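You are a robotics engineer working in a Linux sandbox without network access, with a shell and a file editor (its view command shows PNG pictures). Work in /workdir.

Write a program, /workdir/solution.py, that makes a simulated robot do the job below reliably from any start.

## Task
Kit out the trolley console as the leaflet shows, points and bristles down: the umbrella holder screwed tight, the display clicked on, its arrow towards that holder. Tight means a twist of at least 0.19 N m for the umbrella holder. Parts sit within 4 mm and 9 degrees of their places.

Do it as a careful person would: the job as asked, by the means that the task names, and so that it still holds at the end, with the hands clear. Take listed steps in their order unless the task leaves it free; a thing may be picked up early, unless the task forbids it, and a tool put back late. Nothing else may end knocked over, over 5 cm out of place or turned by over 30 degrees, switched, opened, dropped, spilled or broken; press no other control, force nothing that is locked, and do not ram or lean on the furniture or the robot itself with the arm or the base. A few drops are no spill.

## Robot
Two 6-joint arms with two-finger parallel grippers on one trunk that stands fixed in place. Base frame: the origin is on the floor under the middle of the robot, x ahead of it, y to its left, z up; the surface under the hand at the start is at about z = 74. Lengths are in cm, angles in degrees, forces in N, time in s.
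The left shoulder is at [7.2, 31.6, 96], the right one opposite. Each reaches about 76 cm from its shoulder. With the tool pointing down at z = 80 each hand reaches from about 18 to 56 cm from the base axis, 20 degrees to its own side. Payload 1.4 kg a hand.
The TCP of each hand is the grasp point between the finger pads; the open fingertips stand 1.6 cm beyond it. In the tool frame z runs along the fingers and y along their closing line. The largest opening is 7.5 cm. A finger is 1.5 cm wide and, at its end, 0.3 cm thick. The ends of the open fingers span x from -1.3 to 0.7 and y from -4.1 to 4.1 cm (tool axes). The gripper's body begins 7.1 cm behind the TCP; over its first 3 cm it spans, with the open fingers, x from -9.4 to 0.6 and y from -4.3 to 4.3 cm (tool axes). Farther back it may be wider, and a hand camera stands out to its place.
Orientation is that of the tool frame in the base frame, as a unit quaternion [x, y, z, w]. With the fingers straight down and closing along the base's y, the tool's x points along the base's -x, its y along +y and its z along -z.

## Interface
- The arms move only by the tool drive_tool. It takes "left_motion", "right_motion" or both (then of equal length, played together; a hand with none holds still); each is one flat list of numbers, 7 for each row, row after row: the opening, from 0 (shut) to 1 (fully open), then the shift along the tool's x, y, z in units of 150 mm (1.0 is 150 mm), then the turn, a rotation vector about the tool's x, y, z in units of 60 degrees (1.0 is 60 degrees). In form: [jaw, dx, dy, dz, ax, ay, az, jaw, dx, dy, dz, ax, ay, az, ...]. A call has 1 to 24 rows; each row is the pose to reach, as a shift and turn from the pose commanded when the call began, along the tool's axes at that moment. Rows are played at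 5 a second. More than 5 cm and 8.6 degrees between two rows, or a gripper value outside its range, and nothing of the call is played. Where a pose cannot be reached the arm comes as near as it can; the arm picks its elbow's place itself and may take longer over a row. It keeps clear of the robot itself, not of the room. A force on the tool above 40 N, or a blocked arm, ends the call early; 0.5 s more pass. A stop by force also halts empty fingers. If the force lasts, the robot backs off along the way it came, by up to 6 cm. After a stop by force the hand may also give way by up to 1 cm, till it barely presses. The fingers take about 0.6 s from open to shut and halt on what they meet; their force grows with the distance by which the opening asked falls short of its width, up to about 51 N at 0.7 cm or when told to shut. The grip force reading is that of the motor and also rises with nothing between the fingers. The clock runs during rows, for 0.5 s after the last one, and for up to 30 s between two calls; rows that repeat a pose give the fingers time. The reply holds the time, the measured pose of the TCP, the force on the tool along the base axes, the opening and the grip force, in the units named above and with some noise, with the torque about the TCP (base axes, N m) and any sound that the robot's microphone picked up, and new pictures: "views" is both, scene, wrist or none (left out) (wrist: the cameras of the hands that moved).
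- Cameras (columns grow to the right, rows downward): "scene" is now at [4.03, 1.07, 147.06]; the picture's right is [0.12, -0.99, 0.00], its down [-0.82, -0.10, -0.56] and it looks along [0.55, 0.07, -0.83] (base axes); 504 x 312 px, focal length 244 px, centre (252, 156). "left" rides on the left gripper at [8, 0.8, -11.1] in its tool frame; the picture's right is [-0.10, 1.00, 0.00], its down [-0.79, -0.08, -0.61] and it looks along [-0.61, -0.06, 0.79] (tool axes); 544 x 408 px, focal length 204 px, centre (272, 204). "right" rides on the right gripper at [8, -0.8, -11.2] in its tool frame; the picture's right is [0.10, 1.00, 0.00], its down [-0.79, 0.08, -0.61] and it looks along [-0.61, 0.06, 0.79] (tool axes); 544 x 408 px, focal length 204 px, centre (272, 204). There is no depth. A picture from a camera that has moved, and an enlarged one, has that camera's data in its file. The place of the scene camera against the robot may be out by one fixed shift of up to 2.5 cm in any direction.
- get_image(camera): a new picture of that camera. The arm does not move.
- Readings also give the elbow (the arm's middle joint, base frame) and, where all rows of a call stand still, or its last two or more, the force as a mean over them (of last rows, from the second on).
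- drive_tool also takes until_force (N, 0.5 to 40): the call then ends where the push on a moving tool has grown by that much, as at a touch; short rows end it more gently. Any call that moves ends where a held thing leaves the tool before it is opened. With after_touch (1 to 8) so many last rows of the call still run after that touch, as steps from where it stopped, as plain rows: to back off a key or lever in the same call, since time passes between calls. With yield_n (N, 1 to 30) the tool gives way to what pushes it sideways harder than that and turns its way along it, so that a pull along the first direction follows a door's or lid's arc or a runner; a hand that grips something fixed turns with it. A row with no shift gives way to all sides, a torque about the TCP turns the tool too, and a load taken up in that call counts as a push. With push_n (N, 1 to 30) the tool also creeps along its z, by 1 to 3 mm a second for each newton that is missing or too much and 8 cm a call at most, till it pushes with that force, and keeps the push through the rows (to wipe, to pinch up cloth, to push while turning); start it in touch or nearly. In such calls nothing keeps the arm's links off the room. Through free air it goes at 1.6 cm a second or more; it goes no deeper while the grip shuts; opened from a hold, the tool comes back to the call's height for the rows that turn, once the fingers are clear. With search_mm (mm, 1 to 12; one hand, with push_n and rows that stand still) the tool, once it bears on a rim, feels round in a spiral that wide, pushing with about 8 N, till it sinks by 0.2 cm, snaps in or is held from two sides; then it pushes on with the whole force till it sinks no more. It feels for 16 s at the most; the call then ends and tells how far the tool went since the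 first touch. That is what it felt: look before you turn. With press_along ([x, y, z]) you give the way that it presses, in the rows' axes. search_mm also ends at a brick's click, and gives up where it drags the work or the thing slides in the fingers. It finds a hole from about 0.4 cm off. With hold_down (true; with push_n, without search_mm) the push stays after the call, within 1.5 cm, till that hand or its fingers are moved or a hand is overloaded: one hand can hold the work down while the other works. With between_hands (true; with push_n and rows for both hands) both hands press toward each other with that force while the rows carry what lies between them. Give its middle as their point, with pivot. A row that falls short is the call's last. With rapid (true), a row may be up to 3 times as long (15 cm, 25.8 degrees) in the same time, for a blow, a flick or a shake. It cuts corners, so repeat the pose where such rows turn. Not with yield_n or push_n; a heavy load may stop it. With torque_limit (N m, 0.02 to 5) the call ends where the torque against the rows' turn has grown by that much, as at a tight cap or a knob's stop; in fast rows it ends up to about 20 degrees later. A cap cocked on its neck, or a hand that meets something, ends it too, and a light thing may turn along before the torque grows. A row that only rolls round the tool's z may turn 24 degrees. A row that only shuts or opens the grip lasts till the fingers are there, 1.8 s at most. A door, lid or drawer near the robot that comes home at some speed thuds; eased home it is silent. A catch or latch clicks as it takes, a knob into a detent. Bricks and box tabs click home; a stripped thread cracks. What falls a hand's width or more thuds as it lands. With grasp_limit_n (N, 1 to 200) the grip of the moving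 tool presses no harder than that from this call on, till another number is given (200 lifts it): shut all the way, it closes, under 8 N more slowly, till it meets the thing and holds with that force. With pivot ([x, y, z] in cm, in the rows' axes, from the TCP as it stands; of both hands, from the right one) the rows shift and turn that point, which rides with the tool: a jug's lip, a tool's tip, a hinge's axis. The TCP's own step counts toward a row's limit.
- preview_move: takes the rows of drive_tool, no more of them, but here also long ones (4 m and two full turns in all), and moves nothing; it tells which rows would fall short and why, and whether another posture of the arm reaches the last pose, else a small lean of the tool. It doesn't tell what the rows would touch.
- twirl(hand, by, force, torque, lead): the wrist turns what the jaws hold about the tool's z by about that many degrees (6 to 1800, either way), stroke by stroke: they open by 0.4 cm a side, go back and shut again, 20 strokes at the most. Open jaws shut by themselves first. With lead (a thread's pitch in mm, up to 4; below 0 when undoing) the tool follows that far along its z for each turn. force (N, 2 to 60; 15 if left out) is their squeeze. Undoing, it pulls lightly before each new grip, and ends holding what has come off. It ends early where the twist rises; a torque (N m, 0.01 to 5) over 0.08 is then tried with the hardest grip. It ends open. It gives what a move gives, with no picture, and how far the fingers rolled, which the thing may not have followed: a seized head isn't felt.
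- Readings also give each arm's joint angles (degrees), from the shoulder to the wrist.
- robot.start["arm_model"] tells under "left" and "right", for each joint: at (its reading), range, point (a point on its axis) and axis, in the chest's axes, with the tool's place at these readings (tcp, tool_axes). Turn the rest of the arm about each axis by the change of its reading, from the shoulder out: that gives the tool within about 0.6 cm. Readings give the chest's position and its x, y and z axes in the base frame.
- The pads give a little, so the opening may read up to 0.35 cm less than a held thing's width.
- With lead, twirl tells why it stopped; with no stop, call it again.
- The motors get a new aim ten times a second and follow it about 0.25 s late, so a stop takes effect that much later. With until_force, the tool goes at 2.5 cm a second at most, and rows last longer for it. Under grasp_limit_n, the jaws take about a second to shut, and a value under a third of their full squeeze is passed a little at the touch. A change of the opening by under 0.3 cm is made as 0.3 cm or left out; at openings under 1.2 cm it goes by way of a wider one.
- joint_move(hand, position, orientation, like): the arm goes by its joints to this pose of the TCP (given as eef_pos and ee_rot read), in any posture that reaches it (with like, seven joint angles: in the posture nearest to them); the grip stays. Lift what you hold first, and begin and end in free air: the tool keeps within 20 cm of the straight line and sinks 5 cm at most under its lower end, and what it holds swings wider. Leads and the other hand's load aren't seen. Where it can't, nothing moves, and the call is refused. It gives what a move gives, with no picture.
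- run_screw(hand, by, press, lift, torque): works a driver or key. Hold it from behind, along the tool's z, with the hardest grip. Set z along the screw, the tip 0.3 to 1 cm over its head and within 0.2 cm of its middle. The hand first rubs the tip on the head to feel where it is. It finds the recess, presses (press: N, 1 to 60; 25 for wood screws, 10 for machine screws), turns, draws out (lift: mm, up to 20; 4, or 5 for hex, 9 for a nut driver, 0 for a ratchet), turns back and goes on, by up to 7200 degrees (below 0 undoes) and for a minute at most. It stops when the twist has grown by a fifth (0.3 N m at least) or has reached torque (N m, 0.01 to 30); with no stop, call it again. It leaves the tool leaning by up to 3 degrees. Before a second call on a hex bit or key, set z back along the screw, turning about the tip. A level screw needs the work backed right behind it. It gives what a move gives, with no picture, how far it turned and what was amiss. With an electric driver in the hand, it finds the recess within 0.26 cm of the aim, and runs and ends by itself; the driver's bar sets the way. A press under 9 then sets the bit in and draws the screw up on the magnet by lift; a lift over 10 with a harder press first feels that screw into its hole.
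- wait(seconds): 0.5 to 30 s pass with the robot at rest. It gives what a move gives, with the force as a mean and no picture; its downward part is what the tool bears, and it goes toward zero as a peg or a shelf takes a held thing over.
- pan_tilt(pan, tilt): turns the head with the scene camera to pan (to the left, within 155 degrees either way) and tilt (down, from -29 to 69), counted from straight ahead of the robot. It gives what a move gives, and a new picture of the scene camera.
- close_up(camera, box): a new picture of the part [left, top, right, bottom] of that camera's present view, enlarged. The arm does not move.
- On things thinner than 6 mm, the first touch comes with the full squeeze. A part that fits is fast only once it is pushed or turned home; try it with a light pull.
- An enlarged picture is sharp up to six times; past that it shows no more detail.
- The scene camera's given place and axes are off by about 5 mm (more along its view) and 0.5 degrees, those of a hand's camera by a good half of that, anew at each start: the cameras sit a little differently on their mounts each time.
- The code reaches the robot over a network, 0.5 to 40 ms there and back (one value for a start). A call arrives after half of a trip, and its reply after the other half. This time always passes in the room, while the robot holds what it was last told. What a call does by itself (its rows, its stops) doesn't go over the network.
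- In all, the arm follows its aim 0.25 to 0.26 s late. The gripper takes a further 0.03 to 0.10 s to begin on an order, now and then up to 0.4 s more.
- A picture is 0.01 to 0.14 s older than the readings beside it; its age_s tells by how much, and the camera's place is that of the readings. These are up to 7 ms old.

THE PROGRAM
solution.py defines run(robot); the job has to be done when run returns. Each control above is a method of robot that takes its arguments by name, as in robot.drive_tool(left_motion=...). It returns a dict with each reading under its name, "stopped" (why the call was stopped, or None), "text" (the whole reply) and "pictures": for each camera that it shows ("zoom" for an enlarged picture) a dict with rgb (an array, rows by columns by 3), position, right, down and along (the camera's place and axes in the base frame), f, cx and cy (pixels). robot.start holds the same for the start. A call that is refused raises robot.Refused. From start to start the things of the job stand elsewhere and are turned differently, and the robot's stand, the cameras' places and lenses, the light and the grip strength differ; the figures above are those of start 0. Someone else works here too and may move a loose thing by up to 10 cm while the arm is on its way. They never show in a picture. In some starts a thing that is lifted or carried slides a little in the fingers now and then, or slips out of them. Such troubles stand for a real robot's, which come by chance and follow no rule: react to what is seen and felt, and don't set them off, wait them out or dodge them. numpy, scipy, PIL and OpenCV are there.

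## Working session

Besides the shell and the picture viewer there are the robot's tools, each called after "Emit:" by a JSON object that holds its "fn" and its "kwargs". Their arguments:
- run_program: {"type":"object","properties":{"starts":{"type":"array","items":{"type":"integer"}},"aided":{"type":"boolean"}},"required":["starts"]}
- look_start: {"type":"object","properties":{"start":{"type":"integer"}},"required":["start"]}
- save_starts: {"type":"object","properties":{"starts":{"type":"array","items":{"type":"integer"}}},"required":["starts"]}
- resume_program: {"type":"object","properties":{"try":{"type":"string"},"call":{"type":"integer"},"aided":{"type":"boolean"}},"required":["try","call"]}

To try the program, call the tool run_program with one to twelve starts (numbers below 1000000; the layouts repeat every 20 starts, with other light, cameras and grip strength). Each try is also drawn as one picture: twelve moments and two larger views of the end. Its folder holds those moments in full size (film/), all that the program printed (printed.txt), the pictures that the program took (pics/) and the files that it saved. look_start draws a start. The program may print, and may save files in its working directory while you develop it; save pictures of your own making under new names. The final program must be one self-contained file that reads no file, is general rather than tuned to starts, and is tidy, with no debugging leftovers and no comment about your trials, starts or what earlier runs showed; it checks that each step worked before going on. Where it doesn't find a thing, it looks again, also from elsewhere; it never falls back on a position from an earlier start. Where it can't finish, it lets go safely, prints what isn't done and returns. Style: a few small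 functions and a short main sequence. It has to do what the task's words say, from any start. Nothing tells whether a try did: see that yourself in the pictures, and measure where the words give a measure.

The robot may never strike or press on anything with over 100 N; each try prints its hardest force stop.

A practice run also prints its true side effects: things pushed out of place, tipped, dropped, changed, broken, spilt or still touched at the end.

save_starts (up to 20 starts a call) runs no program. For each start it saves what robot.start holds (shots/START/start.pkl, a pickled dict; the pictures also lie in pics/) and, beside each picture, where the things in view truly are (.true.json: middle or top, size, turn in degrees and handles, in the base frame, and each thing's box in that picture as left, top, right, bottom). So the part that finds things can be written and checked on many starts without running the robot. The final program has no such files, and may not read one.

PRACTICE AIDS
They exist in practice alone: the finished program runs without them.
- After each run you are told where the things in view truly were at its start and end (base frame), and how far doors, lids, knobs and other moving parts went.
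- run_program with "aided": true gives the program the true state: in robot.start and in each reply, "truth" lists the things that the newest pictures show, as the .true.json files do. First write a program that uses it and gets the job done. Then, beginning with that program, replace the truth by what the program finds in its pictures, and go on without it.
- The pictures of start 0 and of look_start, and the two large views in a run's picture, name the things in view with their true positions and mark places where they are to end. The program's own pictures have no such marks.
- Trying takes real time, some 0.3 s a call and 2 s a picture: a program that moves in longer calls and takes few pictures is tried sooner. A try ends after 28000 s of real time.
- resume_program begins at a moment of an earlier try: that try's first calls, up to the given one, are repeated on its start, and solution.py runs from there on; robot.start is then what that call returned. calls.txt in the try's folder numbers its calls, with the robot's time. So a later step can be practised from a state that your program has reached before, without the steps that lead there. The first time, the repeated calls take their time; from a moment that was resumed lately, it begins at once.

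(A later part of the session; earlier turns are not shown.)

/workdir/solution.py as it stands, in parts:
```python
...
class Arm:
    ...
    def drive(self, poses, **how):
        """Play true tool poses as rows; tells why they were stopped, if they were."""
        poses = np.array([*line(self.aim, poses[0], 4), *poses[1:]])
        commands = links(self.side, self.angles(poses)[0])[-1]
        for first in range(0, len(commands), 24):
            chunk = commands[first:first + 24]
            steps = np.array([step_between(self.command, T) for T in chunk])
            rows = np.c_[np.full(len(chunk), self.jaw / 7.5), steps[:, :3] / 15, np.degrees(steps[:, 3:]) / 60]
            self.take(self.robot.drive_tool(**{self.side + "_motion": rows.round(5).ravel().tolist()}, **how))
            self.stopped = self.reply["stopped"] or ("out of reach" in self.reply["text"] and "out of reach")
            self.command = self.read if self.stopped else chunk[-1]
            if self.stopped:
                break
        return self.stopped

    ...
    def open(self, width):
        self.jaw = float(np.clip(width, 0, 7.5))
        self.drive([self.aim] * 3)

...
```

View /tmp/ends.jpg

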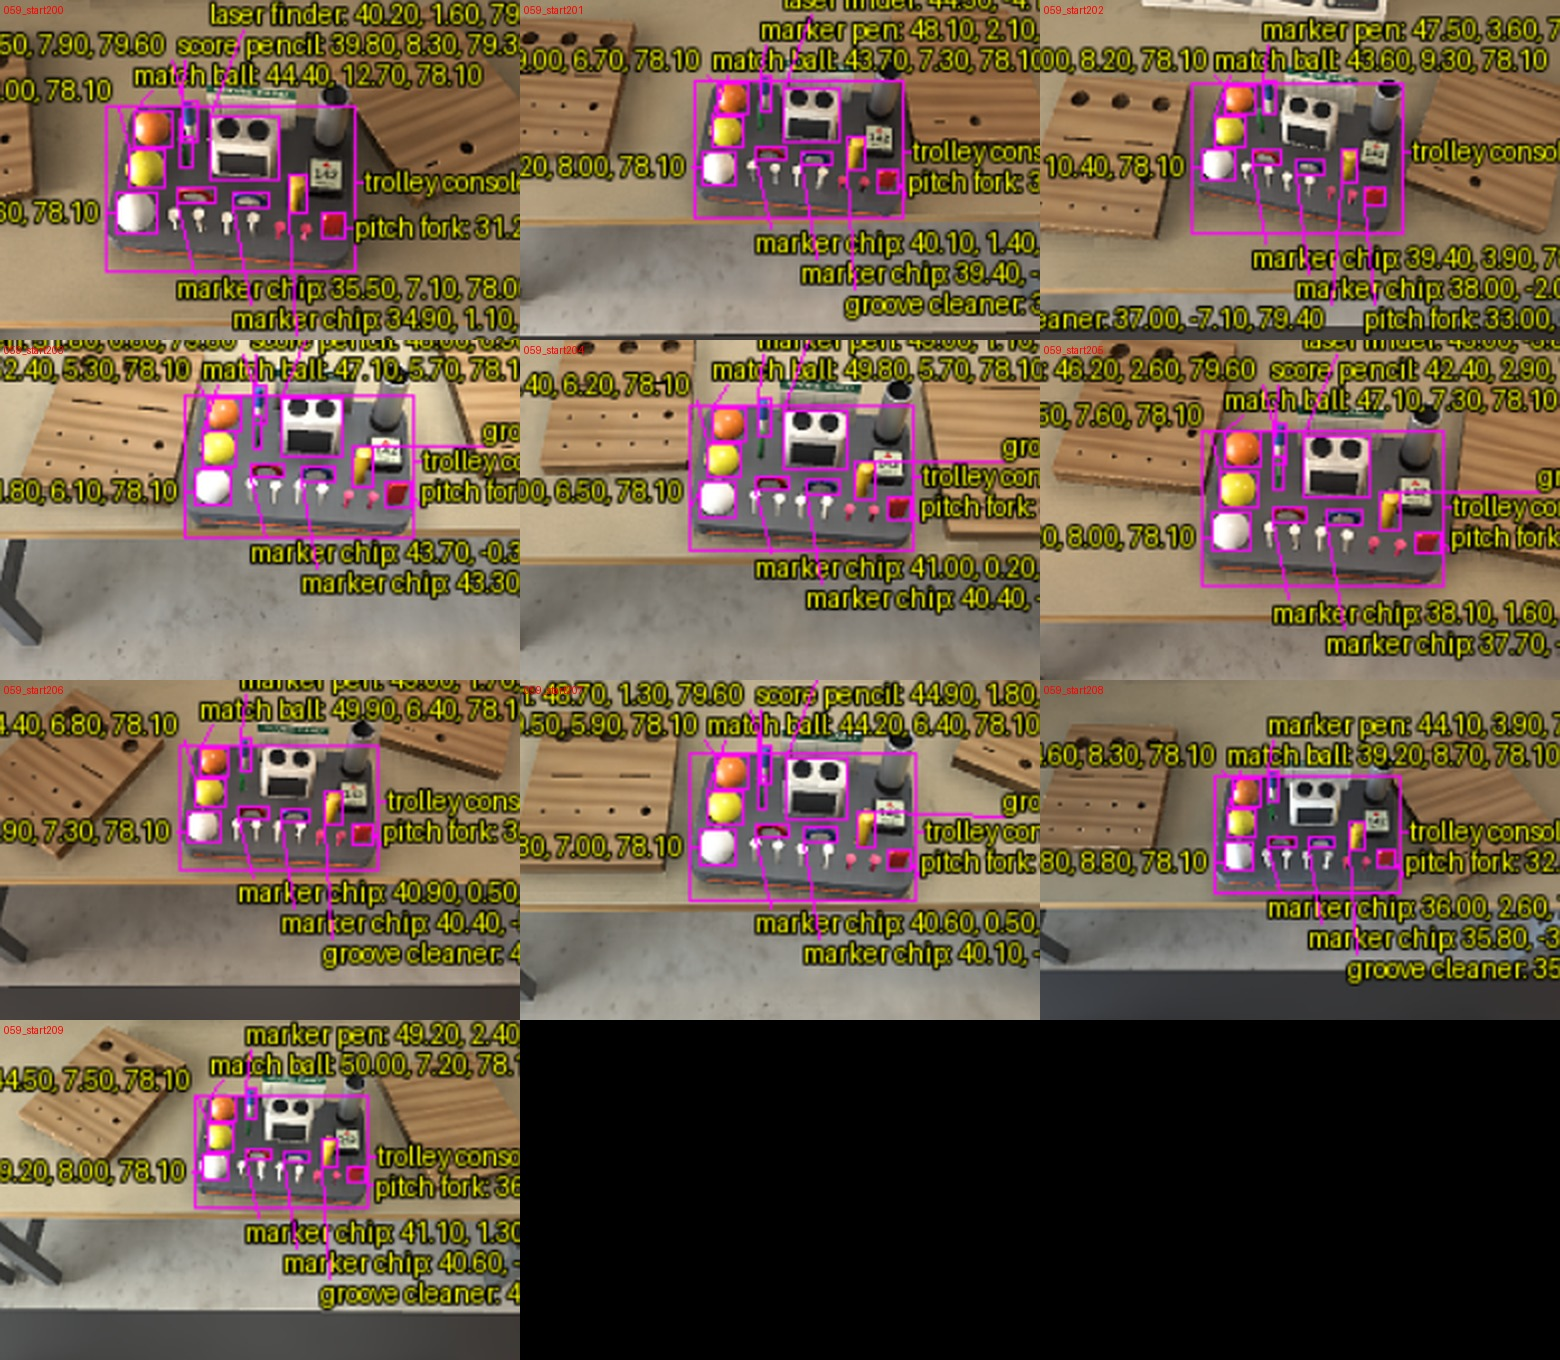

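```bash
cd /workdir && for s in 200 201 202 203 204 205 206 207 208 209; do echo == $s; ls runs/059_start$s/pics | sort -n | tail -6 | tr '\n' ' '; echo; tail -3 runs/059_start$s/calls.txt | cut -c1-200; done; cat mm.py; cat lg; cat cp_.py; diff audit.py final_v44.py 2>/dev/null | head -60
```

```text
== 200
1055_zoom.json 1055_zoom.png 1056_zoom.json 1056_zoom.png 1057_zoom.json 1057_zoom.png 
1002 1198.9 s close_up
1003 1198.9 s close_up
1004 1199.0 s close_up
== 201
1044_zoom.json 1044_zoom.png 1045_zoom.json 1045_zoom.png 1046_zoom.json 1046_zoom.png 
989 1179.8 s close_up
990 1179.8 s close_up
991 1179.8 s close_up
== 202
857_zoom.json 857_zoom.png 858_zoom.json 858_zoom.png 859_zoom.json 859_zoom.png 
805 985.6 s close_up
806 985.7 s close_up
807 985.7 s close_up
== 203
902_zoom.json 902_zoom.png 903_zoom.json 903_zoom.png 904_zoom.json 904_zoom.png 
849 1081.4 s close_up
850 1081.4 s close_up
851 1081.5 s close_up
== 204
967_zoom.json 967_zoom.png 968_zoom.json 968_zoom.png 969_zoom.json 969_zoom.png 
913 1148.2 s close_up
914 1148.3 s close_up
915 1148.3 s close_up
== 205
837_zoom.json 837_zoom.png 838_zoom.json 838_zoom.png 839_zoom.json 839_zoom.png 
785 1020.2 s close_up
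786 1020.2 s close_up
787 1020.3 s close_up
== 206
1043_zoom.json 1043_zoom.png 1044_zoom.json 1044_zoom.png 1045_zoom.json 1045_zoom.png 
989 1187.1 s close_up
990 1187.2 s close_up
991 1187.2 s close_up
== 207
944_zoom.json 944_zoom.png 945_zoom.json 945_zoom.png 946_zoom.json 946_zoom.png 
890 1139.0 s close_up
891 1139.1 s close_up
892 1139.1 s close_up
== 208
857_zoom.json 857_zoom.png 858_zoom.json 858_zoom.png 859_zoom.json 859_zoom.png 
806 1036.6 s close_up
807 1036.7 s close_up
808 1036.7 s close_up
== 209
957_zoom.json 957_zoom.png 958_zoom.json 958_zoom.png 959_zoom.json 959_zoom.png 
903 1190.2 s close_up
904 1190.3 s close_up
905 1190.4 s close_up
import sys, numpy as np
from PIL import Image
def mont(files,out,cols=3,scale=1):
    ims=[Image.open(f).convert('RGB') if isinstance(f,str) else Image.fromarray(f) for f in files]
    ims=[i.resize((int(i.width*scale),int(i.height*scale)),Image.LANCZOS) for i in ims]
    w=max(i.width for i in ims);h=max(i.height for i in ims)
    rows=(len(ims)+cols-1)//cols
    M=Image.new('RGB',(w*min(cols,len(ims)),h*rows))
    for k,i in enumerate(ims): M.paste(i,((k%cols)*w,(k//cols)*h))
    M.save(out)
if __name__=='__main__':
    mont(sys.argv[4:],sys.argv[1],int(sys.argv[2]),float(sys.argv[3]))
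#!/bin/bash
# lg START [run]: compact log
d=$(ls -d /workdir/runs/${2:-*}_start$1 /workdir/runs/${2:-*}_start$1_* 2>/dev/null | sort | tail -1); sed 's/  */ /g; s/\b0\././g; s/\[ /[/g; s/ \]/]/g' $d/printed.txt | cut -c1-${W:-330}
# picture files for call numbers
import sys,glob,os
d=sys.argv[1]
calls=[int(l.split()[0]) for l in open(d+'/calls.txt') if l.split()[3] in('close_up','get_image','pan_tilt')]
fs=sorted([f for f in glob.glob(d+'/pics/*.png') if not os.path.basename(f).startswith('000')],key=lambda f:int(os.path.basename(f).split('_')[0]))
print(*[fs[calls.index(int(c))] for c in sys.argv[2:]])
1641,1659d1640
< 
< 
< def run(robot):
<     import json
<     seen = {}
<     whole = robot.get_image(camera="scene")
<     T = whole["truth"]
<     c = next(t for t in T if t["name"] == "trolley console")
<     view = View(whole["pictures"]["scene"], given_pose(whole["pictures"]["scene"]))
<     u = view.pixels([np.array(c["centre"]) + [0, 0, 2]])[0]
<     r = robot.close_up(camera="scene", box=[u[0] - 56, u[1] - 36, u[0] + 56, u[1] + 34])
<     cv2.imwrite("end.jpg", r["pictures"]["zoom"]["rgb"][..., ::-1])
<     json.dump([T, r["truth"]], open("truth.json", "w"))
<     T = T + [t for t in r["truth"] if t not in T]
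<     C = pose([*c["centre"][:2], 74], c["yaw"])
<     for p in make_parts(None, None):
<         w = carry(C @ p.place, [p.length / 2 * UP])[0]
<         t = min((t for t in T if "centre" in t), key=lambda t: norm(w - t["centre"]))
<         print(p.name, "|", t["name"], "%.1f mm" % (10 * norm(w - t["centre"])), "tilt", t["tilt"], "yaw", round(wrap(t["yaw"] - c["yaw"])))
```

```bash
cd /workdir && sed -n 1480,1726p solution.py
```

```text
    seat = seats[(value - 0.1 * abs(value) * times_tried(part, tools)).argmax()]
    part.tried.append(seat @ inv(part.local))
    travel(bench, arm, arm.raised(upright(seat, rim + 1.2) @ inv(part.local), 1.3))
    bench.look(arm, bench.group(bench.console))
    arm.move(upright(seat, rim + 1.2) @ inv(part.local))
    measure(bench, arm, part, bench.group(bench.console))
    return seat


def sink(arm, part, seat, rim):
    """Lower a held part in short steps, pushing as hard as a tight fit needs; tells whether it got past the rim."""
    height = foot = (arm.aim @ part.local)[2, 3]
    push = 0.0
    for _ in range(40):
        freely = foot < rim - 0.5 and push < 3
        height -= np.clip(foot - seat[2, 3] - 0.1, 0.3, 0.7) if freely else 0.3
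        aim = arm.braced(upright(seat, height) @ inv(part.local), (push > 3) * min(push + 2, 18))
        arm.move(aim, speed=2 if freely else 0.8)
        push = arm.force[2]
        foot, aside = part.pose[2, 3] + GIVE * push, norm((part.pose - seat)[:2, 3])
        clicked = part.clips and "snap" in str(arm.reply.get("heard"))
        part.fast |= clicked
        blocked = push > (4.5 if foot > rim - 0.2 or aside > 1.2 else 32) or arm.stopped
        if clicked or blocked or foot < seat[2, 3] + (0.22 if (freely or push < 3) and not part.clips else -0.4):
            break
    if push > 3:
        arm.move(upright(seat, foot) @ inv(part.local))
    return part.fast if part.clips else foot < rim - 0.4


def insert(bench, part):
    """Take a part and put it into its place; where it bears on the rim, lift it and aim anew."""
    arm, rim = bench.arm_for(part), TABLE + part.rim
    rest(bench, bench.other(arm))
    if arm.held is None:
        half_way_in = part.parent is bench.console
        pick(bench, arm, part)
        if half_way_in and sink(arm, part, seat_for(bench, part), rim):
            return release(bench, arm, part)
        arm.move(arm.raised(arm.aim, LIFT), speed=4)
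    refind(bench, bench.console)
    seat, lag = hover(bench, arm, part, rim), np.zeros(3)
    for peck in range(14):
        spiral = 0.055 * np.sqrt(max(peck - 1, 0)) * np.array([np.cos(2.4 * peck), np.sin(2.4 * peck), 0])
        aim = shifted(seat, spiral - lag)
        arm.move(upright(aim, rim + 0.3) @ inv(part.local), speed=3)
        measure(bench, arm, part, bench.group(bench.console))
        arm.move(upright(aim, rim + 0.25) @ inv(part.local), speed=1)
        if sink(arm, part, aim, rim):
            return release(bench, arm, part)
        lag += (np.clip((part.pose - aim)[:3, 3], -0.15, 0.15) * FLAT - lag) / (peck + 1)
    raise Trouble(f"the {part.name} does not go in")


def release(bench, arm, part):
    """Let a part go and see how it stands; till then it counts as missing."""
    arm.open(part.width + 0.9)
    arm.held, part.parent, part.local, part.missing = None, bench.console, part.place, True
    clear = part.length - part.height + 2.2
    arm.move(shifted(arm.aim, min(clear, LIFT) * UP), speed=5)
    if clear > LIFT:
        arm.move(arm.raised(arm.aim, clear - LIFT))
    if bench.gauge(part, two_views(bench, arm, part, bench.ground(part))) < 0.35:
        raise Missing(part)
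    part.missing = False


def wind_up(arm, part):
    """Turn the gripped holder on by single degrees; tells whether it stands a firm twist."""
    for _ in range(12):
        arm.drive([part.pose @ pose(yaw=-1.2) @ inv(part.pose) @ arm.aim])
        if arm.moment[2] > TIGHT:
            return True
    return False


def screw(bench):
    """Turn the holder down its stud, stroke by stroke, while the other hand holds the console."""
    arm, helper, part = bench.right, bench.left, bench.holder
    pinch, width = steadying_pinch(bench, helper)
    reach(bench, helper, bench.console, pinch, width + 1.8, 4)
    helper.open(0)
    stroke = longest_stroke(bench, arm, part)
    reach(bench, arm, part, stroke[0], part.width + 1.2, 4)
    way = part.pose @ stroke
    for _ in range(600 // len(way)):
        arm.open(0)
        part.fast = bool(arm.drive(shifted(way, -0.2 * UP), torque_limit=0.3)) and wind_up(arm, part)
        if part.fast:
            break
        arm.open(part.width + 1.2)
        arm.drive(way[abs(wrap(yaw_of(way) - yaw_of(arm.aim))).argmin()::-1])
    arm.move(arm.pose)
    helper.open(width + 1.5)
    helper.move(shifted(helper.aim, 3 * UP))
    rest(bench, helper)
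    release(bench, arm, part)


# ---------------------------------------------------------------- after a mishap

def stand_back(bench):
    """Free the fingers, take the hands out of the way and look where the console and the blocks are."""
    for arm in bench.arms:
        if gap_between(arm.pose, arm.rest_pose)[0] > 3:
            arm.move(arm.pose)
            arm.open(0 if arm.held else arm.opening + 1.0)
            if arm.held and not arm.holds(arm.held):
                arm.lose()
            arm.move(arm.raised(arm.aim, 2))
    for arm in bench.arms:
        rest(bench, arm)
    for base in bench.bases:
        refind(bench, base)


def let_go(bench):
    """Set down what a hand still holds where it was taken."""
    for arm in bench.arms:
        if arm.held:
            rest(bench, arm)
            bench.look(arm)
            arm.move(arm.held.taken_from @ inv(arm.held.local), speed=2, until_force=12)
            arm.lose()
            arm.open(arm.opening + 1.0)
            arm.move(arm.raised(arm.aim, 2.5), speed=4)
    stand_back(bench)


def look_behind(bench, part):
    """Search with a hand's camera behind and beside the console, where the scene camera's view is blocked."""
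    arm, x = bench.arm_for(part), bench.console.pose[0, 3] + 7
    outward = 1 if arm is bench.left else -1
    travel(bench, arm, arm.raised(tool_pose([x, 22 * outward, TABLE + 15], -80 * outward, 35), 10))
    bench.look(arm)
    return bench.spot(part, [x, 15 * outward, TABLE], arm)


def find_again(bench, part):
    if part.vain_searches > 2 or not (bench.seek(part) or look_behind(bench, part)):
        part.vain_searches += 1
        raise Missing(part)
    part.missing = False


def set_right(bench, part):
    """Take up a dropped part and set it down so that the next grip serves better."""
    arm = bench.arm_for(part)
    rest(bench, bench.other(arm))
    homes, value, by_grip = homing_merits(bench, arm, part)
    grip = choose_grip(bench, arm, part, by_grip)
    home = homes[np.where(settable(bench, arm, part, homes, grip), value, -1).argmax()]
    grasp(bench, arm, part, grip)
    part.taken_from = home
    arm.move(arm.raised(arm.aim, LIFT), speed=4)
    rest(bench, arm)
    measure(bench, arm, part, bench.standing())
    let_go(bench)
    part.missing = bench.confirm(part, part.play).seen < 0.5


# ---------------------------------------------------------------- the job

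MISHAPS = Trouble, ValueError, IndexError, cv2.error  # the last three come of pictures that show nothing to fit


def look_round(bench):
    """Take the arms out of the picture and find the console and the blocks; tells whether they were found."""
    for pan, tilt in (0, 56), (0, 48), (15, 60), (-15, 60):
        try:
            for arm in bench.arms:
                swing(arm, arm.rest_pose)
            bench.survey(pan, tilt)
            return True
        except (*MISHAPS, bench.robot.Refused) as trouble:
            print("Trouble:", trouble)
    return False


def put(bench, part):
    """Bring a part into its place from wherever it is."""
    for _ in range(4):
        if part.missing:
            find_again(bench, part)
        if part is bench.finder and all(arm.held is not part for arm in bench.arms):
            flat = abs(part.pose[2, 1]) > 0.7  # on its face, it can only be gripped by its narrow sides
            part.width, part.headings = (7.2, (90, 270)) if flat else (part.thickness, BY_FACES)
        if part.lying and part.stands:
            set_right(bench, part)
    if part.parent is not bench.console or not (part.seated or part is bench.holder):
        insert(bench, part)
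    if part is bench.holder and not part.seated:
        screw(bench)
    if not part.seated:
        raise Trouble(f"the {part.name} does not sit right")


def start_afresh(bench, part):
    """Set a held or awkwardly dropped part down anew, and see that the console is within reach."""
    if part.parent is None and not part.missing:
        set_right(bench, part)
    let_go(bench)
    bring_console_near(bench)


def inspect(bench):
    """With the hands clear, see that all parts are still in their places."""
    let_go(bench)
    for part in bench.group(bench.console)[1:]:
        before = part.local
        part.missing, part.local = bench.confirm(part, spread(0.2, 4)).seen < 0.3, before


def persist(bench, task, *things):
    """Do a step; after a mishap, stand back, look and try it again. Tells whether it was done."""
    for attempt in range(4):
        try:
            if attempt:
                stand_back(bench)
            task(bench, *things)
            return True
        except (*MISHAPS, bench.robot.Refused) as trouble:
            print("Trouble:", trouble)
    return False


def kit_out(bench):
    for part in bench.parts:
        if part is bench.pen and part.parent is part.block:
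            persist(bench, bring_chips_near)
        for _ in range(2):
            if not part.seated and not persist(bench, put, part):
                persist(bench, start_afresh, part)
        if part is not bench.card:
            persist(bench, tow_back)


def run(robot):
    bench = Bench(robot)
    if look_round(bench) and all(persist(bench, calibrate, arm) for arm in bench.arms):
        persist(bench, bring_console_near)
        for _ in range(2):
            kit_out(bench)
            if persist(bench, inspect) and all(part.seated for part in bench.parts):
                break
    left_over = [part.name for part in bench.parts if not part.seated]
    print("Not done: " + ", ".join(left_over) if left_over else "The console is kitted out.")
```

```bash
cd /workdir && sed -n 326,470p solution.py; cat > lastz.py <<'E'
import sys,glob,os
from PIL import Image,ImageDraw
d=sys.argv[1]
fs=sorted([f for f in glob.glob(d+'/pics/*_zoom.png')],key=lambda f:int(os.path.basename(f).split('_')[0]))[-24:]
W,H=260,200
o=Image.new('RGB',(6*W,4*H))
for k,f in enumerate(fs):
    im=Image.open(f).convert('RGB'); s=im.size; im.thumbnail((W,H))
    ImageDraw.Draw(im).text((4,4),str(k-24)+' '+str(s),fill=(255,0,0))
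    o.paste(im,(k%6*W,k//6*H))
o.save('/tmp/lz.jpg',quality=90)
E
python3 lastz.py runs/059_start200
```

```text
def fork():
    prongs = [slab(0.5, 0.26, 0, 3.6, STEEL, (x, 0)) for x in (-0.5, 0.5)]
    return [slab(2.14, 0.82, 3.6, 7.6, RED, corner=0.35, bevel=0.4), *prongs]


ANY_WAY, BY_FACES, BY_SIDES, ONE_WAY = range(0, 360, 15), (0, 180), (0, 90, 180, 270), (0,)
FALLS = [(90, 0), (-90, 0), (0, 90), (0, -90), (180, 0)]  # pitch and roll of a box that has fallen over


class Part(Thing):
    """A part: where it waits on its block, where it goes on the console, and how wide and high it is gripped."""

    def __init__(self, name, solids, block, at, place, width, height, headings=ANY_WAY, spins=None, rim=DECK):
        super().__init__(name, solids, pose(at), block)
        self.block, self.home, self.place = block, pose(at), pose(place)
        self.width, self.height, self.headings, self.spins = width, height, headings, np.array(spins or headings)
        self.rim, self.clips, self.fast, self.tried = rim, name == "display", rim == DECK, []
        self.points = surface(solids, 0.8)
        self.length = max(solid.points[:, 2].max() for solid in solids)
        self.thickness, self.stands, self.vain_searches = min(width, self.length), at[2] == BLOCK_TOP, 0
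        falls = FALLS[:1] * (height > 4) if headings is ANY_WAY else FALLS[:4 + (height < 4)] * self.stands
        self.rests = [self.resting(*turn) for turn in [(0, 0)] * (at[2] > 1) + falls]

    def resting(self, pitch, roll):
        """The pose in which the part, so turned, rests on the ground with its middle over the origin."""
        T = pose(pitch=pitch, roll=roll) @ pose(-self.length / 2 * UP)
        return shifted(T, -min(carry(T, solid.points)[:, 2].min() for solid in self.solids) * UP)

    @property
    def middle(self):
        return carry(self.pose, [self.length / 2 * UP])[0]

    @property
    def lying(self):
        return self.parent is None and self.pose[2, 2] < 0.7

    @property
    def play(self):
        if self.parent is None:
            return spread(0.3, 4)
        return spread(0.4 * FLAT, 3 * UP) if self.stands else spread(0.06 * FLAT, 2.5)

    @property
    def seated(self):
        off, middle = inv(self.place) @ self.local, [self.length / 2 * UP]
        there = self.parent is not None and self.parent.name == "console" and not self.missing
        return there and self.fast and norm(carry(off, middle) - middle)[0] < 0.35 and off[2, 2] > 0.99


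def make_parts(gear, tees):
    """The parts in the order of the leaflet."""
    return [
        Part("umbrella holder", holder(), gear, (5.4, -0.4, 2.4), (10.6, 5.8, DECK), 3.4, 8.0, rim=DECK + 1.25),
        Part("display", display(), gear, (5.5, -7.8, 2.4), (10.4, 0.4, DECK), 4.4, 1.2, BY_SIDES, ONE_WAY, DECK + 0.58),
        Part("orange ball", ball(ORANGE), tees, (0, 7.8, 1.87), (-10.2, 5.4, 2.0), 4.27, 2.3),
        Part("yellow ball", ball(YELLOW), tees, (-6.2, 7.8, 1.87), (-10.2, 0, 2.0), 4.27, 2.3),
        Part("white ball", ball(WHITE), tees, (6.2, 7.8, 1.87), (-10.2, -5.4, 2.0), 4.27, 2.3),
        Part("score card", card(), gear, (3.4, 10.0, 0.4), (1.4, 7.0, 0.8), 0.2, 7.0, BY_FACES, ONE_WAY),
        Part("laser finder", finder(), gear, (-4.3, 2.8, 2.4), (1.0, 2.2, 0.8), 3.8, 7.5, BY_FACES, ONE_WAY),
        Part("marker pen", pen(), tees, (6.6, -4.5, 0.4), (-5.5, 5.0, 0.8), 1.35, 8.0),
        Part("score pencil", pencil(), tees, (2.2, -4.5, 0.4), (-5.5, 1.2, 0.8), 0.7, 7.8),
        Part("blue chip", chip(BLUE), tees, (-4.5, 1.0, 0.4), (2.2, -3.0, 2.0), 0.33, 3.4, BY_FACES),
        Part("red chip", chip(RED), tees, (4.5, 1.0, 0.4), (-3.8, -3.0, 2.0), 0.33, 3.4, BY_FACES),
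        Part("groove cleaner", cleaner(), gear, (-0.5, -8.8, 0.4), (7.2, -2.8, 0.8), 1.8, 8.0),
        Part("pitch fork", fork(), gear, (-5.5, -8.8, 0.4), (11.2, -6.0, 0.8), 0.9, 6.4, BY_FACES),
        Part("short tee 1", tee(5.4, PINK), tees, (-2.2, -9.0, 0.4), (*TEE_HOLES[5], 0.8), 1.1, 4.9),
        Part("short tee 2", tee(5.4, PINK), tees, (-6.6, -4.5, 0.4), (*TEE_HOLES[4], 0.8), 1.1, 4.9),
        Part("long tee 1", tee(7.0, WHITE), tees, (6.6, -9.0, 0.4), (*TEE_HOLES[3], 0.8), 1.1, 6.5),
        Part("long tee 2", tee(7.0, WHITE), tees, (2.2, -9.0, 0.4), (*TEE_HOLES[2], 0.8), 1.1, 6.5),
        Part("long tee 3", tee(7.0, WHITE), tees, (-6.6, -9.0, 0.4), (*TEE_HOLES[1], 0.8), 1.1, 6.5),
        Part("long tee 4", tee(7.0, WHITE), tees, (-2.2, -4.5, 0.4), (*TEE_HOLES[0], 0.8), 1.1, 6.5)]


@lru_cache
def gripper_solids(opening):
    cuts = [(1.35, -0.6, 0.26), (-0.9, -2.7, 0.59), (-5.25, -6.15, 2.36), (-6.3, -9.4, 2.36)]
    fingers = [Solid([(x, s * (opening / 2 + y), z) for z, back, thick in cuts[k:k + 2]
                      for x in (back, 0.6) for y in (0.03 - 0.04 * z, thick)], DARK if k < 2 else None)
               for s in (-1, 1) for k in range(3)]
    return fingers + [slab(10, 8.6, -9, -6.3, at=(-4.4, 0)), rod(6.5, -20, -9, at=(-4.4, 0), sides=8),
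                      slab(11, 3, -13.8, -11.2, at=(4.5, 0))]


@lru_cache
def gripper_points(opening, spacing):
    solids = gripper_solids(opening)
    return np.vstack([surface(solids[:6], spacing) + 0.2 * UP, surface(solids[6:], 2.5 * spacing)])


# ---------------------------------------------------------------- fitting shapes to the edges in pictures

def given_pose(picture):
    T = np.eye(4)
    axes = np.c_[picture["right"], picture["down"], picture["along"]]
    T[:3, :3], T[:3, 3] = Rotation.from_matrix(axes).as_matrix(), picture["position"]
    return T


class View:
    """A picture, with the pose that its camera is believed to have."""

    def __init__(self, picture, camera):
        self.rgb, self.camera, self.f = picture["rgb"], camera, picture["f"]
        self.centre = np.array([picture["cx"], picture["cy"]]) - 0.5
        self.size = np.array(self.rgb.shape[1::-1])
        self.tints, self.heed, self.slope_maps = tints(self.rgb), 1, {}

    def pixels(self, points):
        p = carry(inv(self.camera), points)
        return p[..., :2] / np.maximum(p[..., 2:], 1e-3) * self.f + self.centre

    def rays(self, pixels):
        return unit(np.c_[(pixels - self.centre) / self.f, np.ones(len(pixels))]) @ self.camera[:3, :3].T

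    def shows(self, pixels, border=3):
        return ((pixels > border) & (pixels < self.size - 1 - border)).all(-1)

    def slopes(self, pixels, blur):
        """The change of the tints along the picture's columns and rows."""
        if blur not in self.slope_maps:
            soft = cv2.GaussianBlur(self.tints, (0, 0), blur)
            scale = np.full_like(soft, 1.25 * np.hypot(blur, 1)) * self.heed
            scale[..., 0] /= cv2.GaussianBlur(soft[..., 0], (0, 0), 6 + 2 * blur)
            self.slope_maps[blur] = [cv2.Sobel(soft, -1, d, 1 - d, ksize=1) * scale for d in (1, 0)]
        pixels = np.clip(pixels, -9, 9999).astype(np.float32)
        return [cv2.remap(m, pixels, None, cv2.INTER_LINEAR) for m in self.slope_maps[blur]]

    def first_met(self, pixels, things):
        """The solid that each pixel shows, and its tint."""
        rays, nearest = self.rays(pixels), np.full(len(pixels), np.inf)
        met, tint = np.zeros(len(pixels), np.int64), np.tile(tints(TABLE_TOP), (len(pixels), 1))
        for thing in things:
            T = inv(thing.pose)
            eye, own_rays = (T @ self.camera)[:3, 3], rays @ T[:3, :3].T
            for solid in thing.solids:
                depth = solid.depth(eye, own_rays)
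                nearer = depth < nearest
                nearest[nearer], met[nearer], tint[nearer] = depth[nearer], id(solid), solid.tint
        return met, tint

    def ignore(self, things):
        """Blind the view to the edges of things that are known."""
        met, tint = self.first_met(np.mgrid[:self.size[0], :self.size[1]].T.reshape(-1, 2), things)
```

View /tmp/lz.jpg

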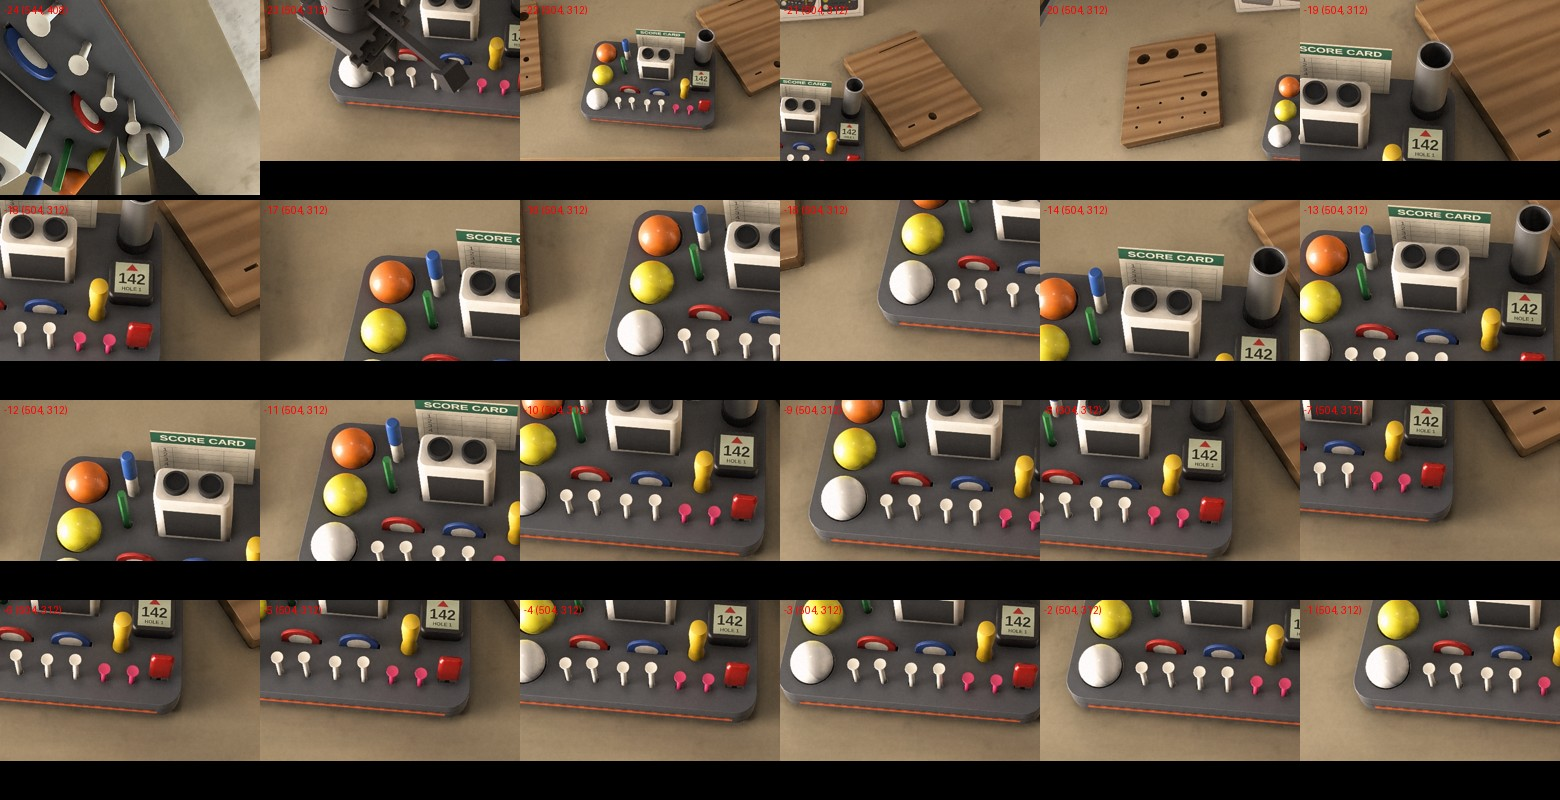

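```bash
cd /workdir && cat > whole.py <<'E'
import sys,glob,os
from PIL import Image,ImageDraw
ds=sorted(glob.glob(f'runs/{sys.argv[1]}_start*'))
W,H=520,400
o=Image.new('RGB',(3*W,(len(ds)+2)//3*H))
for k,d in enumerate(ds):
    fs=sorted([f for f in glob.glob(d+'/pics/*_zoom.png')],key=lambda f:int(os.path.basename(f).split('_')[0]))
    if not fs: continue
    im=Image.open(fs[-22]).convert('RGB').crop((96,30,408,270)).resize((W,H),Image.LANCZOS)
    ImageDraw.Draw(im).text((4,4),d,fill=(255,0,0))
    o.paste(im,(k%3*W,k//3*H))
o.save('/tmp/whole.jpg',quality=92)
E
python3 whole.py 059
```

```text
(no output)
```

View /tmp/whole.jpg

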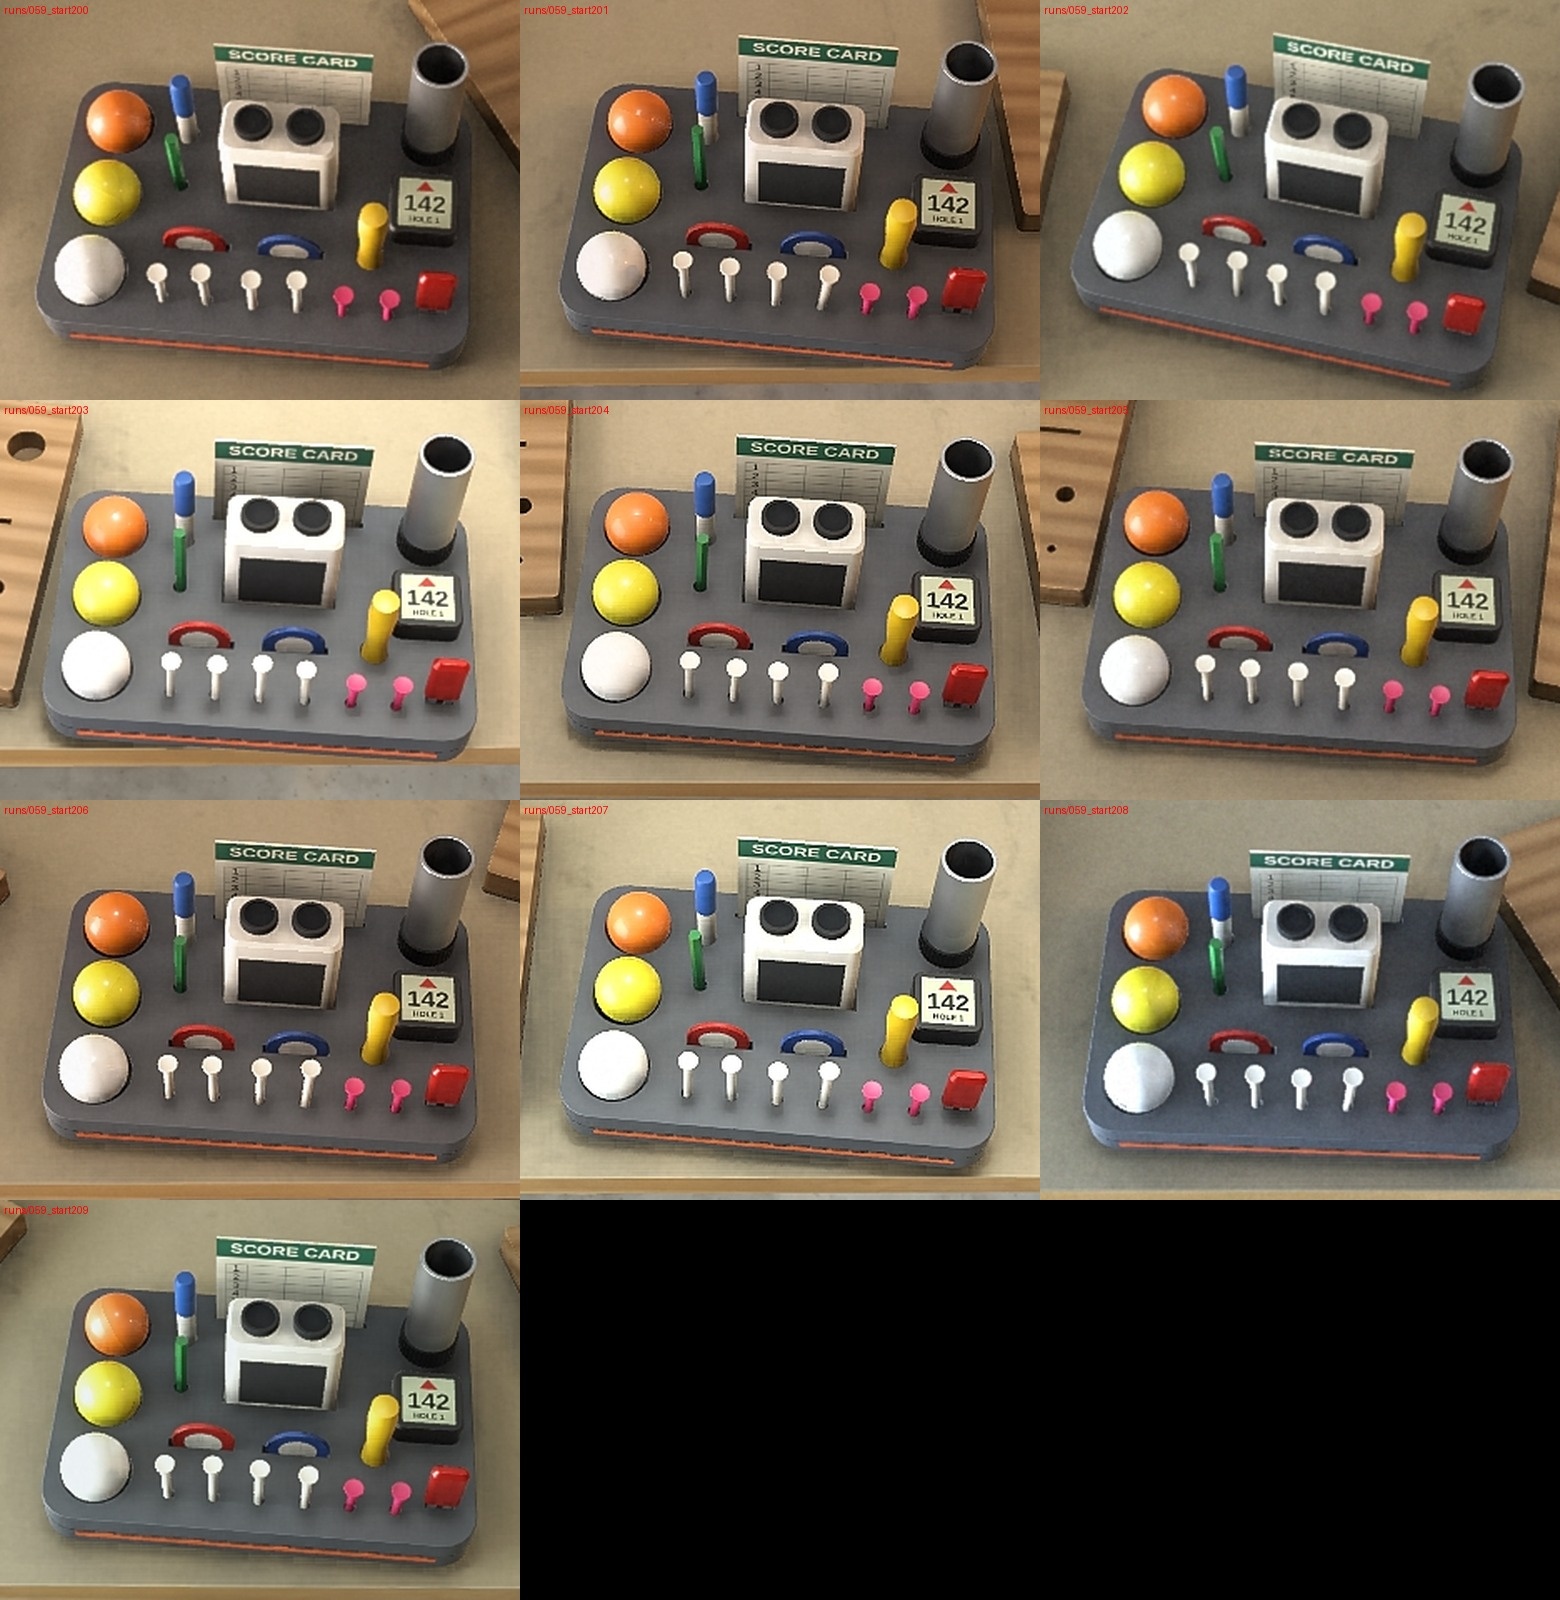

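```bash
cd /workdir && sed -n 1285,1480p solution.py; awk '{print $1,$2,$4}' runs/059_start200/calls.txt | sed -n 130,300p | tr '\n' ';' | sed 's/drive_tool/d/g; s/close_up/z/g' | cut -c1-3000; head -3 runs/059_start200/calls.txt; grep -v -E "(close_up|drive_tool|get_image|pan_tilt|joint_move|wait)$" runs/059_start202/calls.txt | head
```

```text
def towing_grip(bench, arm, handle, path):
    """A low grip on a part that sticks in a block, which serves all along the block's path."""
    options = shifted(grips(handle)[::2, :7].reshape(-1, 4, 4), -2 * UP)
    on_the_way = merit(bench, arm, path[5::5] @ handle.local @ options[:, None], 3.0, bench.group(handle.block))
    value = np.minimum(merit(bench, arm, handle.pose @ options, 3.0, [handle]), on_the_way.min(1))
    if handle.parent is not handle.block or value.max() < 0:
        raise Trouble(f"the {handle.block.name} cannot be towed")
    return options[value.argmax()]


def longest_stroke(bench, arm, part):
    """Grips, turning clockwise, for the longest stroke that the arm can make round a standing part."""
    options = tool_pose(part.height * UP, np.arange(360, 0, -6)[:, None], LEANS[:4]) @ inv(PAD)
    able = merit(bench, arm, part.pose @ options, part.width + 1.0, [part]) > 0
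    counts = np.cumprod([np.roll(able, -k, 0) for k in range(32)], 0).sum(0)
    first, lean = np.unravel_index((counts - LEANS[:4] / 4).argmax(), counts.shape)
    if counts[first, lean] < 3:
        raise Trouble(f"there is no room to turn the {part.name}")
    return np.roll(options[:, lean], -first, 0)[:counts[first, lean]]


# ---------------------------------------------------------------- getting ready

def rest(bench, arm):
    """Take an arm out of the way; one that holds a part keeps it over where it took it."""
    goal = arm.raised(arm.held.taken_from @ inv(arm.held.local), LIFT) if arm.held else arm.rest_pose
    if gap_between(arm.aim, goal)[0] > 2:
        travel(bench, arm, goal)


def calibrate(bench, arm):
    """Learn where the hand's camera sits, from the fingers in its picture, and how the arm's readings err."""
    inward = -1 if arm is bench.left else 1
    views = []
    for y, heading, lean in ((0, -20, 15), (15, 60, 25)):
        swing(arm, tool_pose(SHOULDER[arm.side] + [34, y * inward, 1], heading * inward, lean))
        views.append(bench.look(arm))
    for view in views:
        view.camera = arm.pose @ arm.mount
    fit = Fit(views, [arm.hand], [], view.camera, spread([0.3, 0.3, 0.55], 0.3))
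    arm.mount = inv(fit.motion @ arm.pose) @ view.camera
    arm.doubt[6:9, 6:9] += 0.3 * np.eye(3)
    bench.look(arm)
    rest(bench, arm)


def refind(bench, base):
    """Look where a base stands now."""
    seen = bench.follow(base, bench.from_above(base.pose[:3, 3] + 3 * UP), 1.5, 5)
    if seen < 0.44:
        bench.search(base, bench.from_above())


def locate(bench, arm, thing):
    """See from near by just how a thing stands; a second camera and a wider search settle a doubt."""
    things = bench.group(thing)
    fit = Fit([bench.look(arm)], things, bench.besides(things), thing.pose, thing.play)
    if thing in bench.parts and (fit.seen < 0.6 or thing.parent is None):
        views = two_views(bench, arm, thing, bench.ground(thing))
        wider = Fit(views, things, bench.besides(things), thing.pose, 3 * thing.play)
        fit = wider if wider.seen > fit.seen - 0.1 else fit
    if fit.seen < 0.35:
        raise Missing(thing)
    thing.pose = fit.motion @ thing.pose


def reach(bench, arm, thing, grip, opening, over):
    """Bring the open fingers down round a thing, looking on the way."""
    arm.jaw = min(opening, 7.5)
    travel(bench, arm, arm.raised(thing.pose @ grip, over))
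    locate(bench, arm, thing)
    across = thing.pose[:3, :3] @ (grip[:3, 1] * FLAT) * (thing.parent is None)  # a loose thing may lie tilted
    for height in (over - 1, 0):
        goal = shifted(arm.raised(thing.pose @ grip, height), -height * across[2] * across)
        for _ in range(5):
            touched = arm.move(goal, speed=4) or arm.force[2] > 10
            if touched:
                arm.move(shifted(arm.pose, GIVE * arm.force))
            if not height or gap_between(arm.pose, goal)[0] > 0.22:
                bench.look(arm, bench.ground(thing))
            if gap_between(arm.pose, goal)[0] < 0.22 or touched:
                break
        if gap_between(arm.pose, goal)[0] > 0.6:
            raise Trouble(f"the fingers do not get round the {thing.name}")


def drag(bench, arm, base, path, opening):
    """Grip a base and slide it through poses; the soft arm is told to make up for its lag, and not to bear down."""
    grip = inv(base.pose) @ arm.pose
    arm.open(0)
    for goal in [*path[1:], path[-1]]:
        arm.nudge(shifted(goal @ grip, 0.04 * arm.force[2] * UP), speed=5)
        base.pose = upright(arm.pose @ inv(grip), TABLE)
        if gap_between(arm.pose, arm.aim)[0] > 7:
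            break
    arm.move(base.pose @ grip)
    arm.open(opening)
    arm.move(shifted(arm.aim, 3 * UP))
    rest(bench, arm)
    for moved in bench.bases:
        refind(bench, moved)


def bring_console_near(bench):
    for _ in range(6):
        plan = next_drag(bench)
        if plan is None:
            return
        arm, grip, width, path = plan
        reach(bench, arm, bench.console, grip, width + 1.8, 4)
        drag(bench, arm, bench.console, path, width + 1.5)


def tow(bench, handle, path):
    """Slide a block by a part that sticks in it; tells whether the path led anywhere."""
    if gap_between(path[0], path[-1])[0] < 1:
        return False
    arm = bench.arm_for(handle)
    rest(bench, bench.other(arm))
    reach(bench, arm, handle, towing_grip(bench, arm, handle, path), 3.0, handle.length - 3.6)
    drag(bench, arm, handle.block, path, 3.5)
    return True


def bring_chips_near(bench):
    """Fingers cannot lean out to a chip that faces the robot, so a far block is eased a few cm nearer."""
    rest(bench, bench.right)
    if min(reach_margin(bench, bench.left, chip) for chip in bench.chips) < -18:
        tow(bench, bench.pen, towing_path(bench, bench.pen, bench.chips, 4))


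def tow_back(bench):
    while bench.towed:
        handle, path = bench.towed[-1]
        tow(bench, handle, np.array([handle.block.pose, *path[-2::-1]]))
        bench.towed.pop()


# ---------------------------------------------------------------- taking and placing

def pick(bench, arm, part):
    """Grasp a part so that it can be placed; one that is out of reach has its block towed first."""
    handle = bench.cleaner if part.block is bench.gear_block else bench.pen
    towable = part is not handle and part.parent is handle.parent is part.block and len(bench.towed) < 3
    if towable and reach_margin(bench, arm, part) < 2:
        path = towing_path(bench, handle, [part, bench.finder] if part is bench.card else [part])
        if tow(bench, handle, path):
            bench.towed.append((handle, path))
    grasp(bench, arm, part, choose_grip(bench, arm, part, placing_merits(bench, arm, part)))


def grasp(bench, arm, part, grip):
    """Shut the fingers on a part; if they are tipped, it will line up with them as it is lifted."""
    part.tried.append(grip)
    part.missing = part.parent is None  # a grasp that fails may have shifted a loose part
    spare = 2.2 if part is bench.card else 1.0  # the card leans in its slot, and is seen edge on
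    reach(bench, arm, part, grip, part.width + spare, part.length - part.height + 2.5)
    arm.open(0)
    measure(bench, arm, part, bench.ground(part))
    part.attach(arm.hand)
    arm.held, part.taken_from, part.missing = part, part.pose, False
    part.local = PAD @ step(np.r_[0, 0, 0, np.cross([0, grip[2, 1], 0], grip[2, :3])]) @ inv(PAD) @ part.local


def two_views(bench, arm, part, ground):
    """Near pictures of a part by the hand's camera and the scene camera, both set right by what stands round it."""
    close = bench.look(arm, ground, bench.from_hand(arm, carry(part.pose, [2 * UP])[0], 9))
    above = bench.from_above(part.middle, 10)
    above.camera = inv(Fit([above], ground, bench.besides(ground), part.pose, spread(0.2, 0.3)).motion) @ above.camera
    return [close, above]


def measure(bench, arm, part, ground):
    """See where the hand is and how the part sits in it: as before, or slid in the fingers."""
    if not arm.holds(part):
        raise Missing(part)
    views, best = two_views(bench, arm, part, ground), None
    pads = arm.pose @ PAD
    for doubt in spread(0.12, 1.5), spread([0.2, 0.15, 0.5], [2, 8, 1.5]), spread([0.6, 0.15, 1], [2, 20, 1.5]):
        if best is None or best.seen < (0.8 if arm.held else 0.5):
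            fit = Fit(views, [part], bench.besides([part]), upright(pads, pads[2, 3]), doubt)
            best = fit if best is None or fit.seen > best.seen + 0.05 else best
    if best.seen < 0.3:
        raise Trouble(f"the {part.name} is not seen in the fingers")
    part.pose = best.motion @ part.pose


def hover(bench, arm, part, rim):
    """Bring a part over its place; gives the pose in which to let it go."""
    seats = seat_for(bench, part) @ pose(yaw=part.spins)
    tools = seats @ inv(part.local)
    value = placing_merit(bench, arm, part, tools)
    if value.max() < -2:
        raise Trouble(f"the place of the {part.name} is out of reach")
    seat = seats[(value - 0.1 * abs(value) * times_tried(part, tools)).argmax()]
130 280.6 d;131 282.7 d;132 284.0 d;133 289.3 d;134 291.4 d;135 292.7 d;136 298.7 d;137 299.4 d;138 300.1 d;139 300.8 d;140 301.5 d;141 302.2 d;142 303.0 d;143 303.7 d;144 304.4 d;145 305.1 d;146 305.8 d;147 306.5 d;148 307.2 d;149 308.0 d;150 309.3 d;151 310.2 d;152 315.5 d;153 317.1 d;154 318.4 d;155 319.7 d;156 320.4 d;157 320.4 z;158 320.5 z;159 324.8 d;160 324.8 get_image;161 325.2 z;162 325.4 z;163 326.3 d;164 327.4 d;165 328.3 d;166 333.7 d;167 335.4 d;168 335.4 z;169 335.6 z;170 335.7 z;171 335.9 z;172 336.1 z;173 336.1 z;174 339.6 z;175 339.7 z;176 339.8 z;177 339.8 z;178 339.9 z;179 340.0 z;180 342.3 z;181 342.4 z;182 342.4 z;183 342.4 z;184 342.5 z;185 342.5 z;186 344.8 z;187 344.9 z;188 344.9 z;189 345.0 z;190 345.0 z;191 345.1 z;192 347.5 z;193 347.5 z;194 347.6 z;195 347.6 z;196 347.7 z;197 347.7 z;198 350.1 z;199 350.1 z;200 350.2 z;201 350.2 z;202 350.3 z;203 350.3 z;204 352.3 z;205 352.4 z;206 352.4 z;207 352.5 z;208 352.5 z;209 352.6 z;210 352.6 z;211 352.7 z;212 352.8 z;213 352.9 z;214 352.9 z;215 353.0 z;216 353.1 z;217 353.1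 z;218 353.2 z;219 353.3 z;220 353.4 z;221 353.4 z;222 353.5 z;223 353.6 z;224 353.6 z;225 353.7 z;226 353.8 z;227 353.9 z;228 354.0 z;229 354.0 z;230 354.2 z;231 354.3 z;232 354.5 z;233 354.7 z;234 354.8 z;235 355.0 z;236 361.0 d;237 361.0 get_image;238 361.2 z;239 361.4 z;240 362.6 d;241 363.7 d;242 363.7 get_image;243 365.2 d;244 365.2 z;245 365.4 z;246 367.2 d;247 369.2 d;248 369.2 z;249 369.3 z;250 369.5 get_image;251 371.9 d;252 373.2 d;253 374.6 d;254 375.3 d;255 376.4 d;256 377.3 d;257 382.6 d;258 382.6 z;259 382.8 z;260 382.9 z;261 383.1 z;262 383.2 z;263 383.3 z;264 383.5 z;265 394.5 d;266 399.9 d;267 401.0 d;268 401.0 get_image;269 402.1 d;270 402.1 get_image;271 403.0 d;272 404.3 d;273 404.3 get_image;274 405.8 d;275 406.9 d;276 407.8 d;277 408.5 d;278 410.7 d;279 411.7 d;280 417.0 d;281 422.4 d;282 423.7 d;283 423.7 z;284 423.8 z;285 424.0 z;286 435.2 d;287 436.7 d;288 436.7 get_image;289 436.9 z;290 437.1 z;291 438.2 d;292 439.3 d;293 439.3 get_image;294 440.8 d;295 440.8 z;296 440.9 z;297 442.6 d;298 442.6 z;299 447.0 d;300 447.0 get_image;
1 4.7 s drive_tool
2 10.1 s drive_tool
3 12.4 s drive_tool
```

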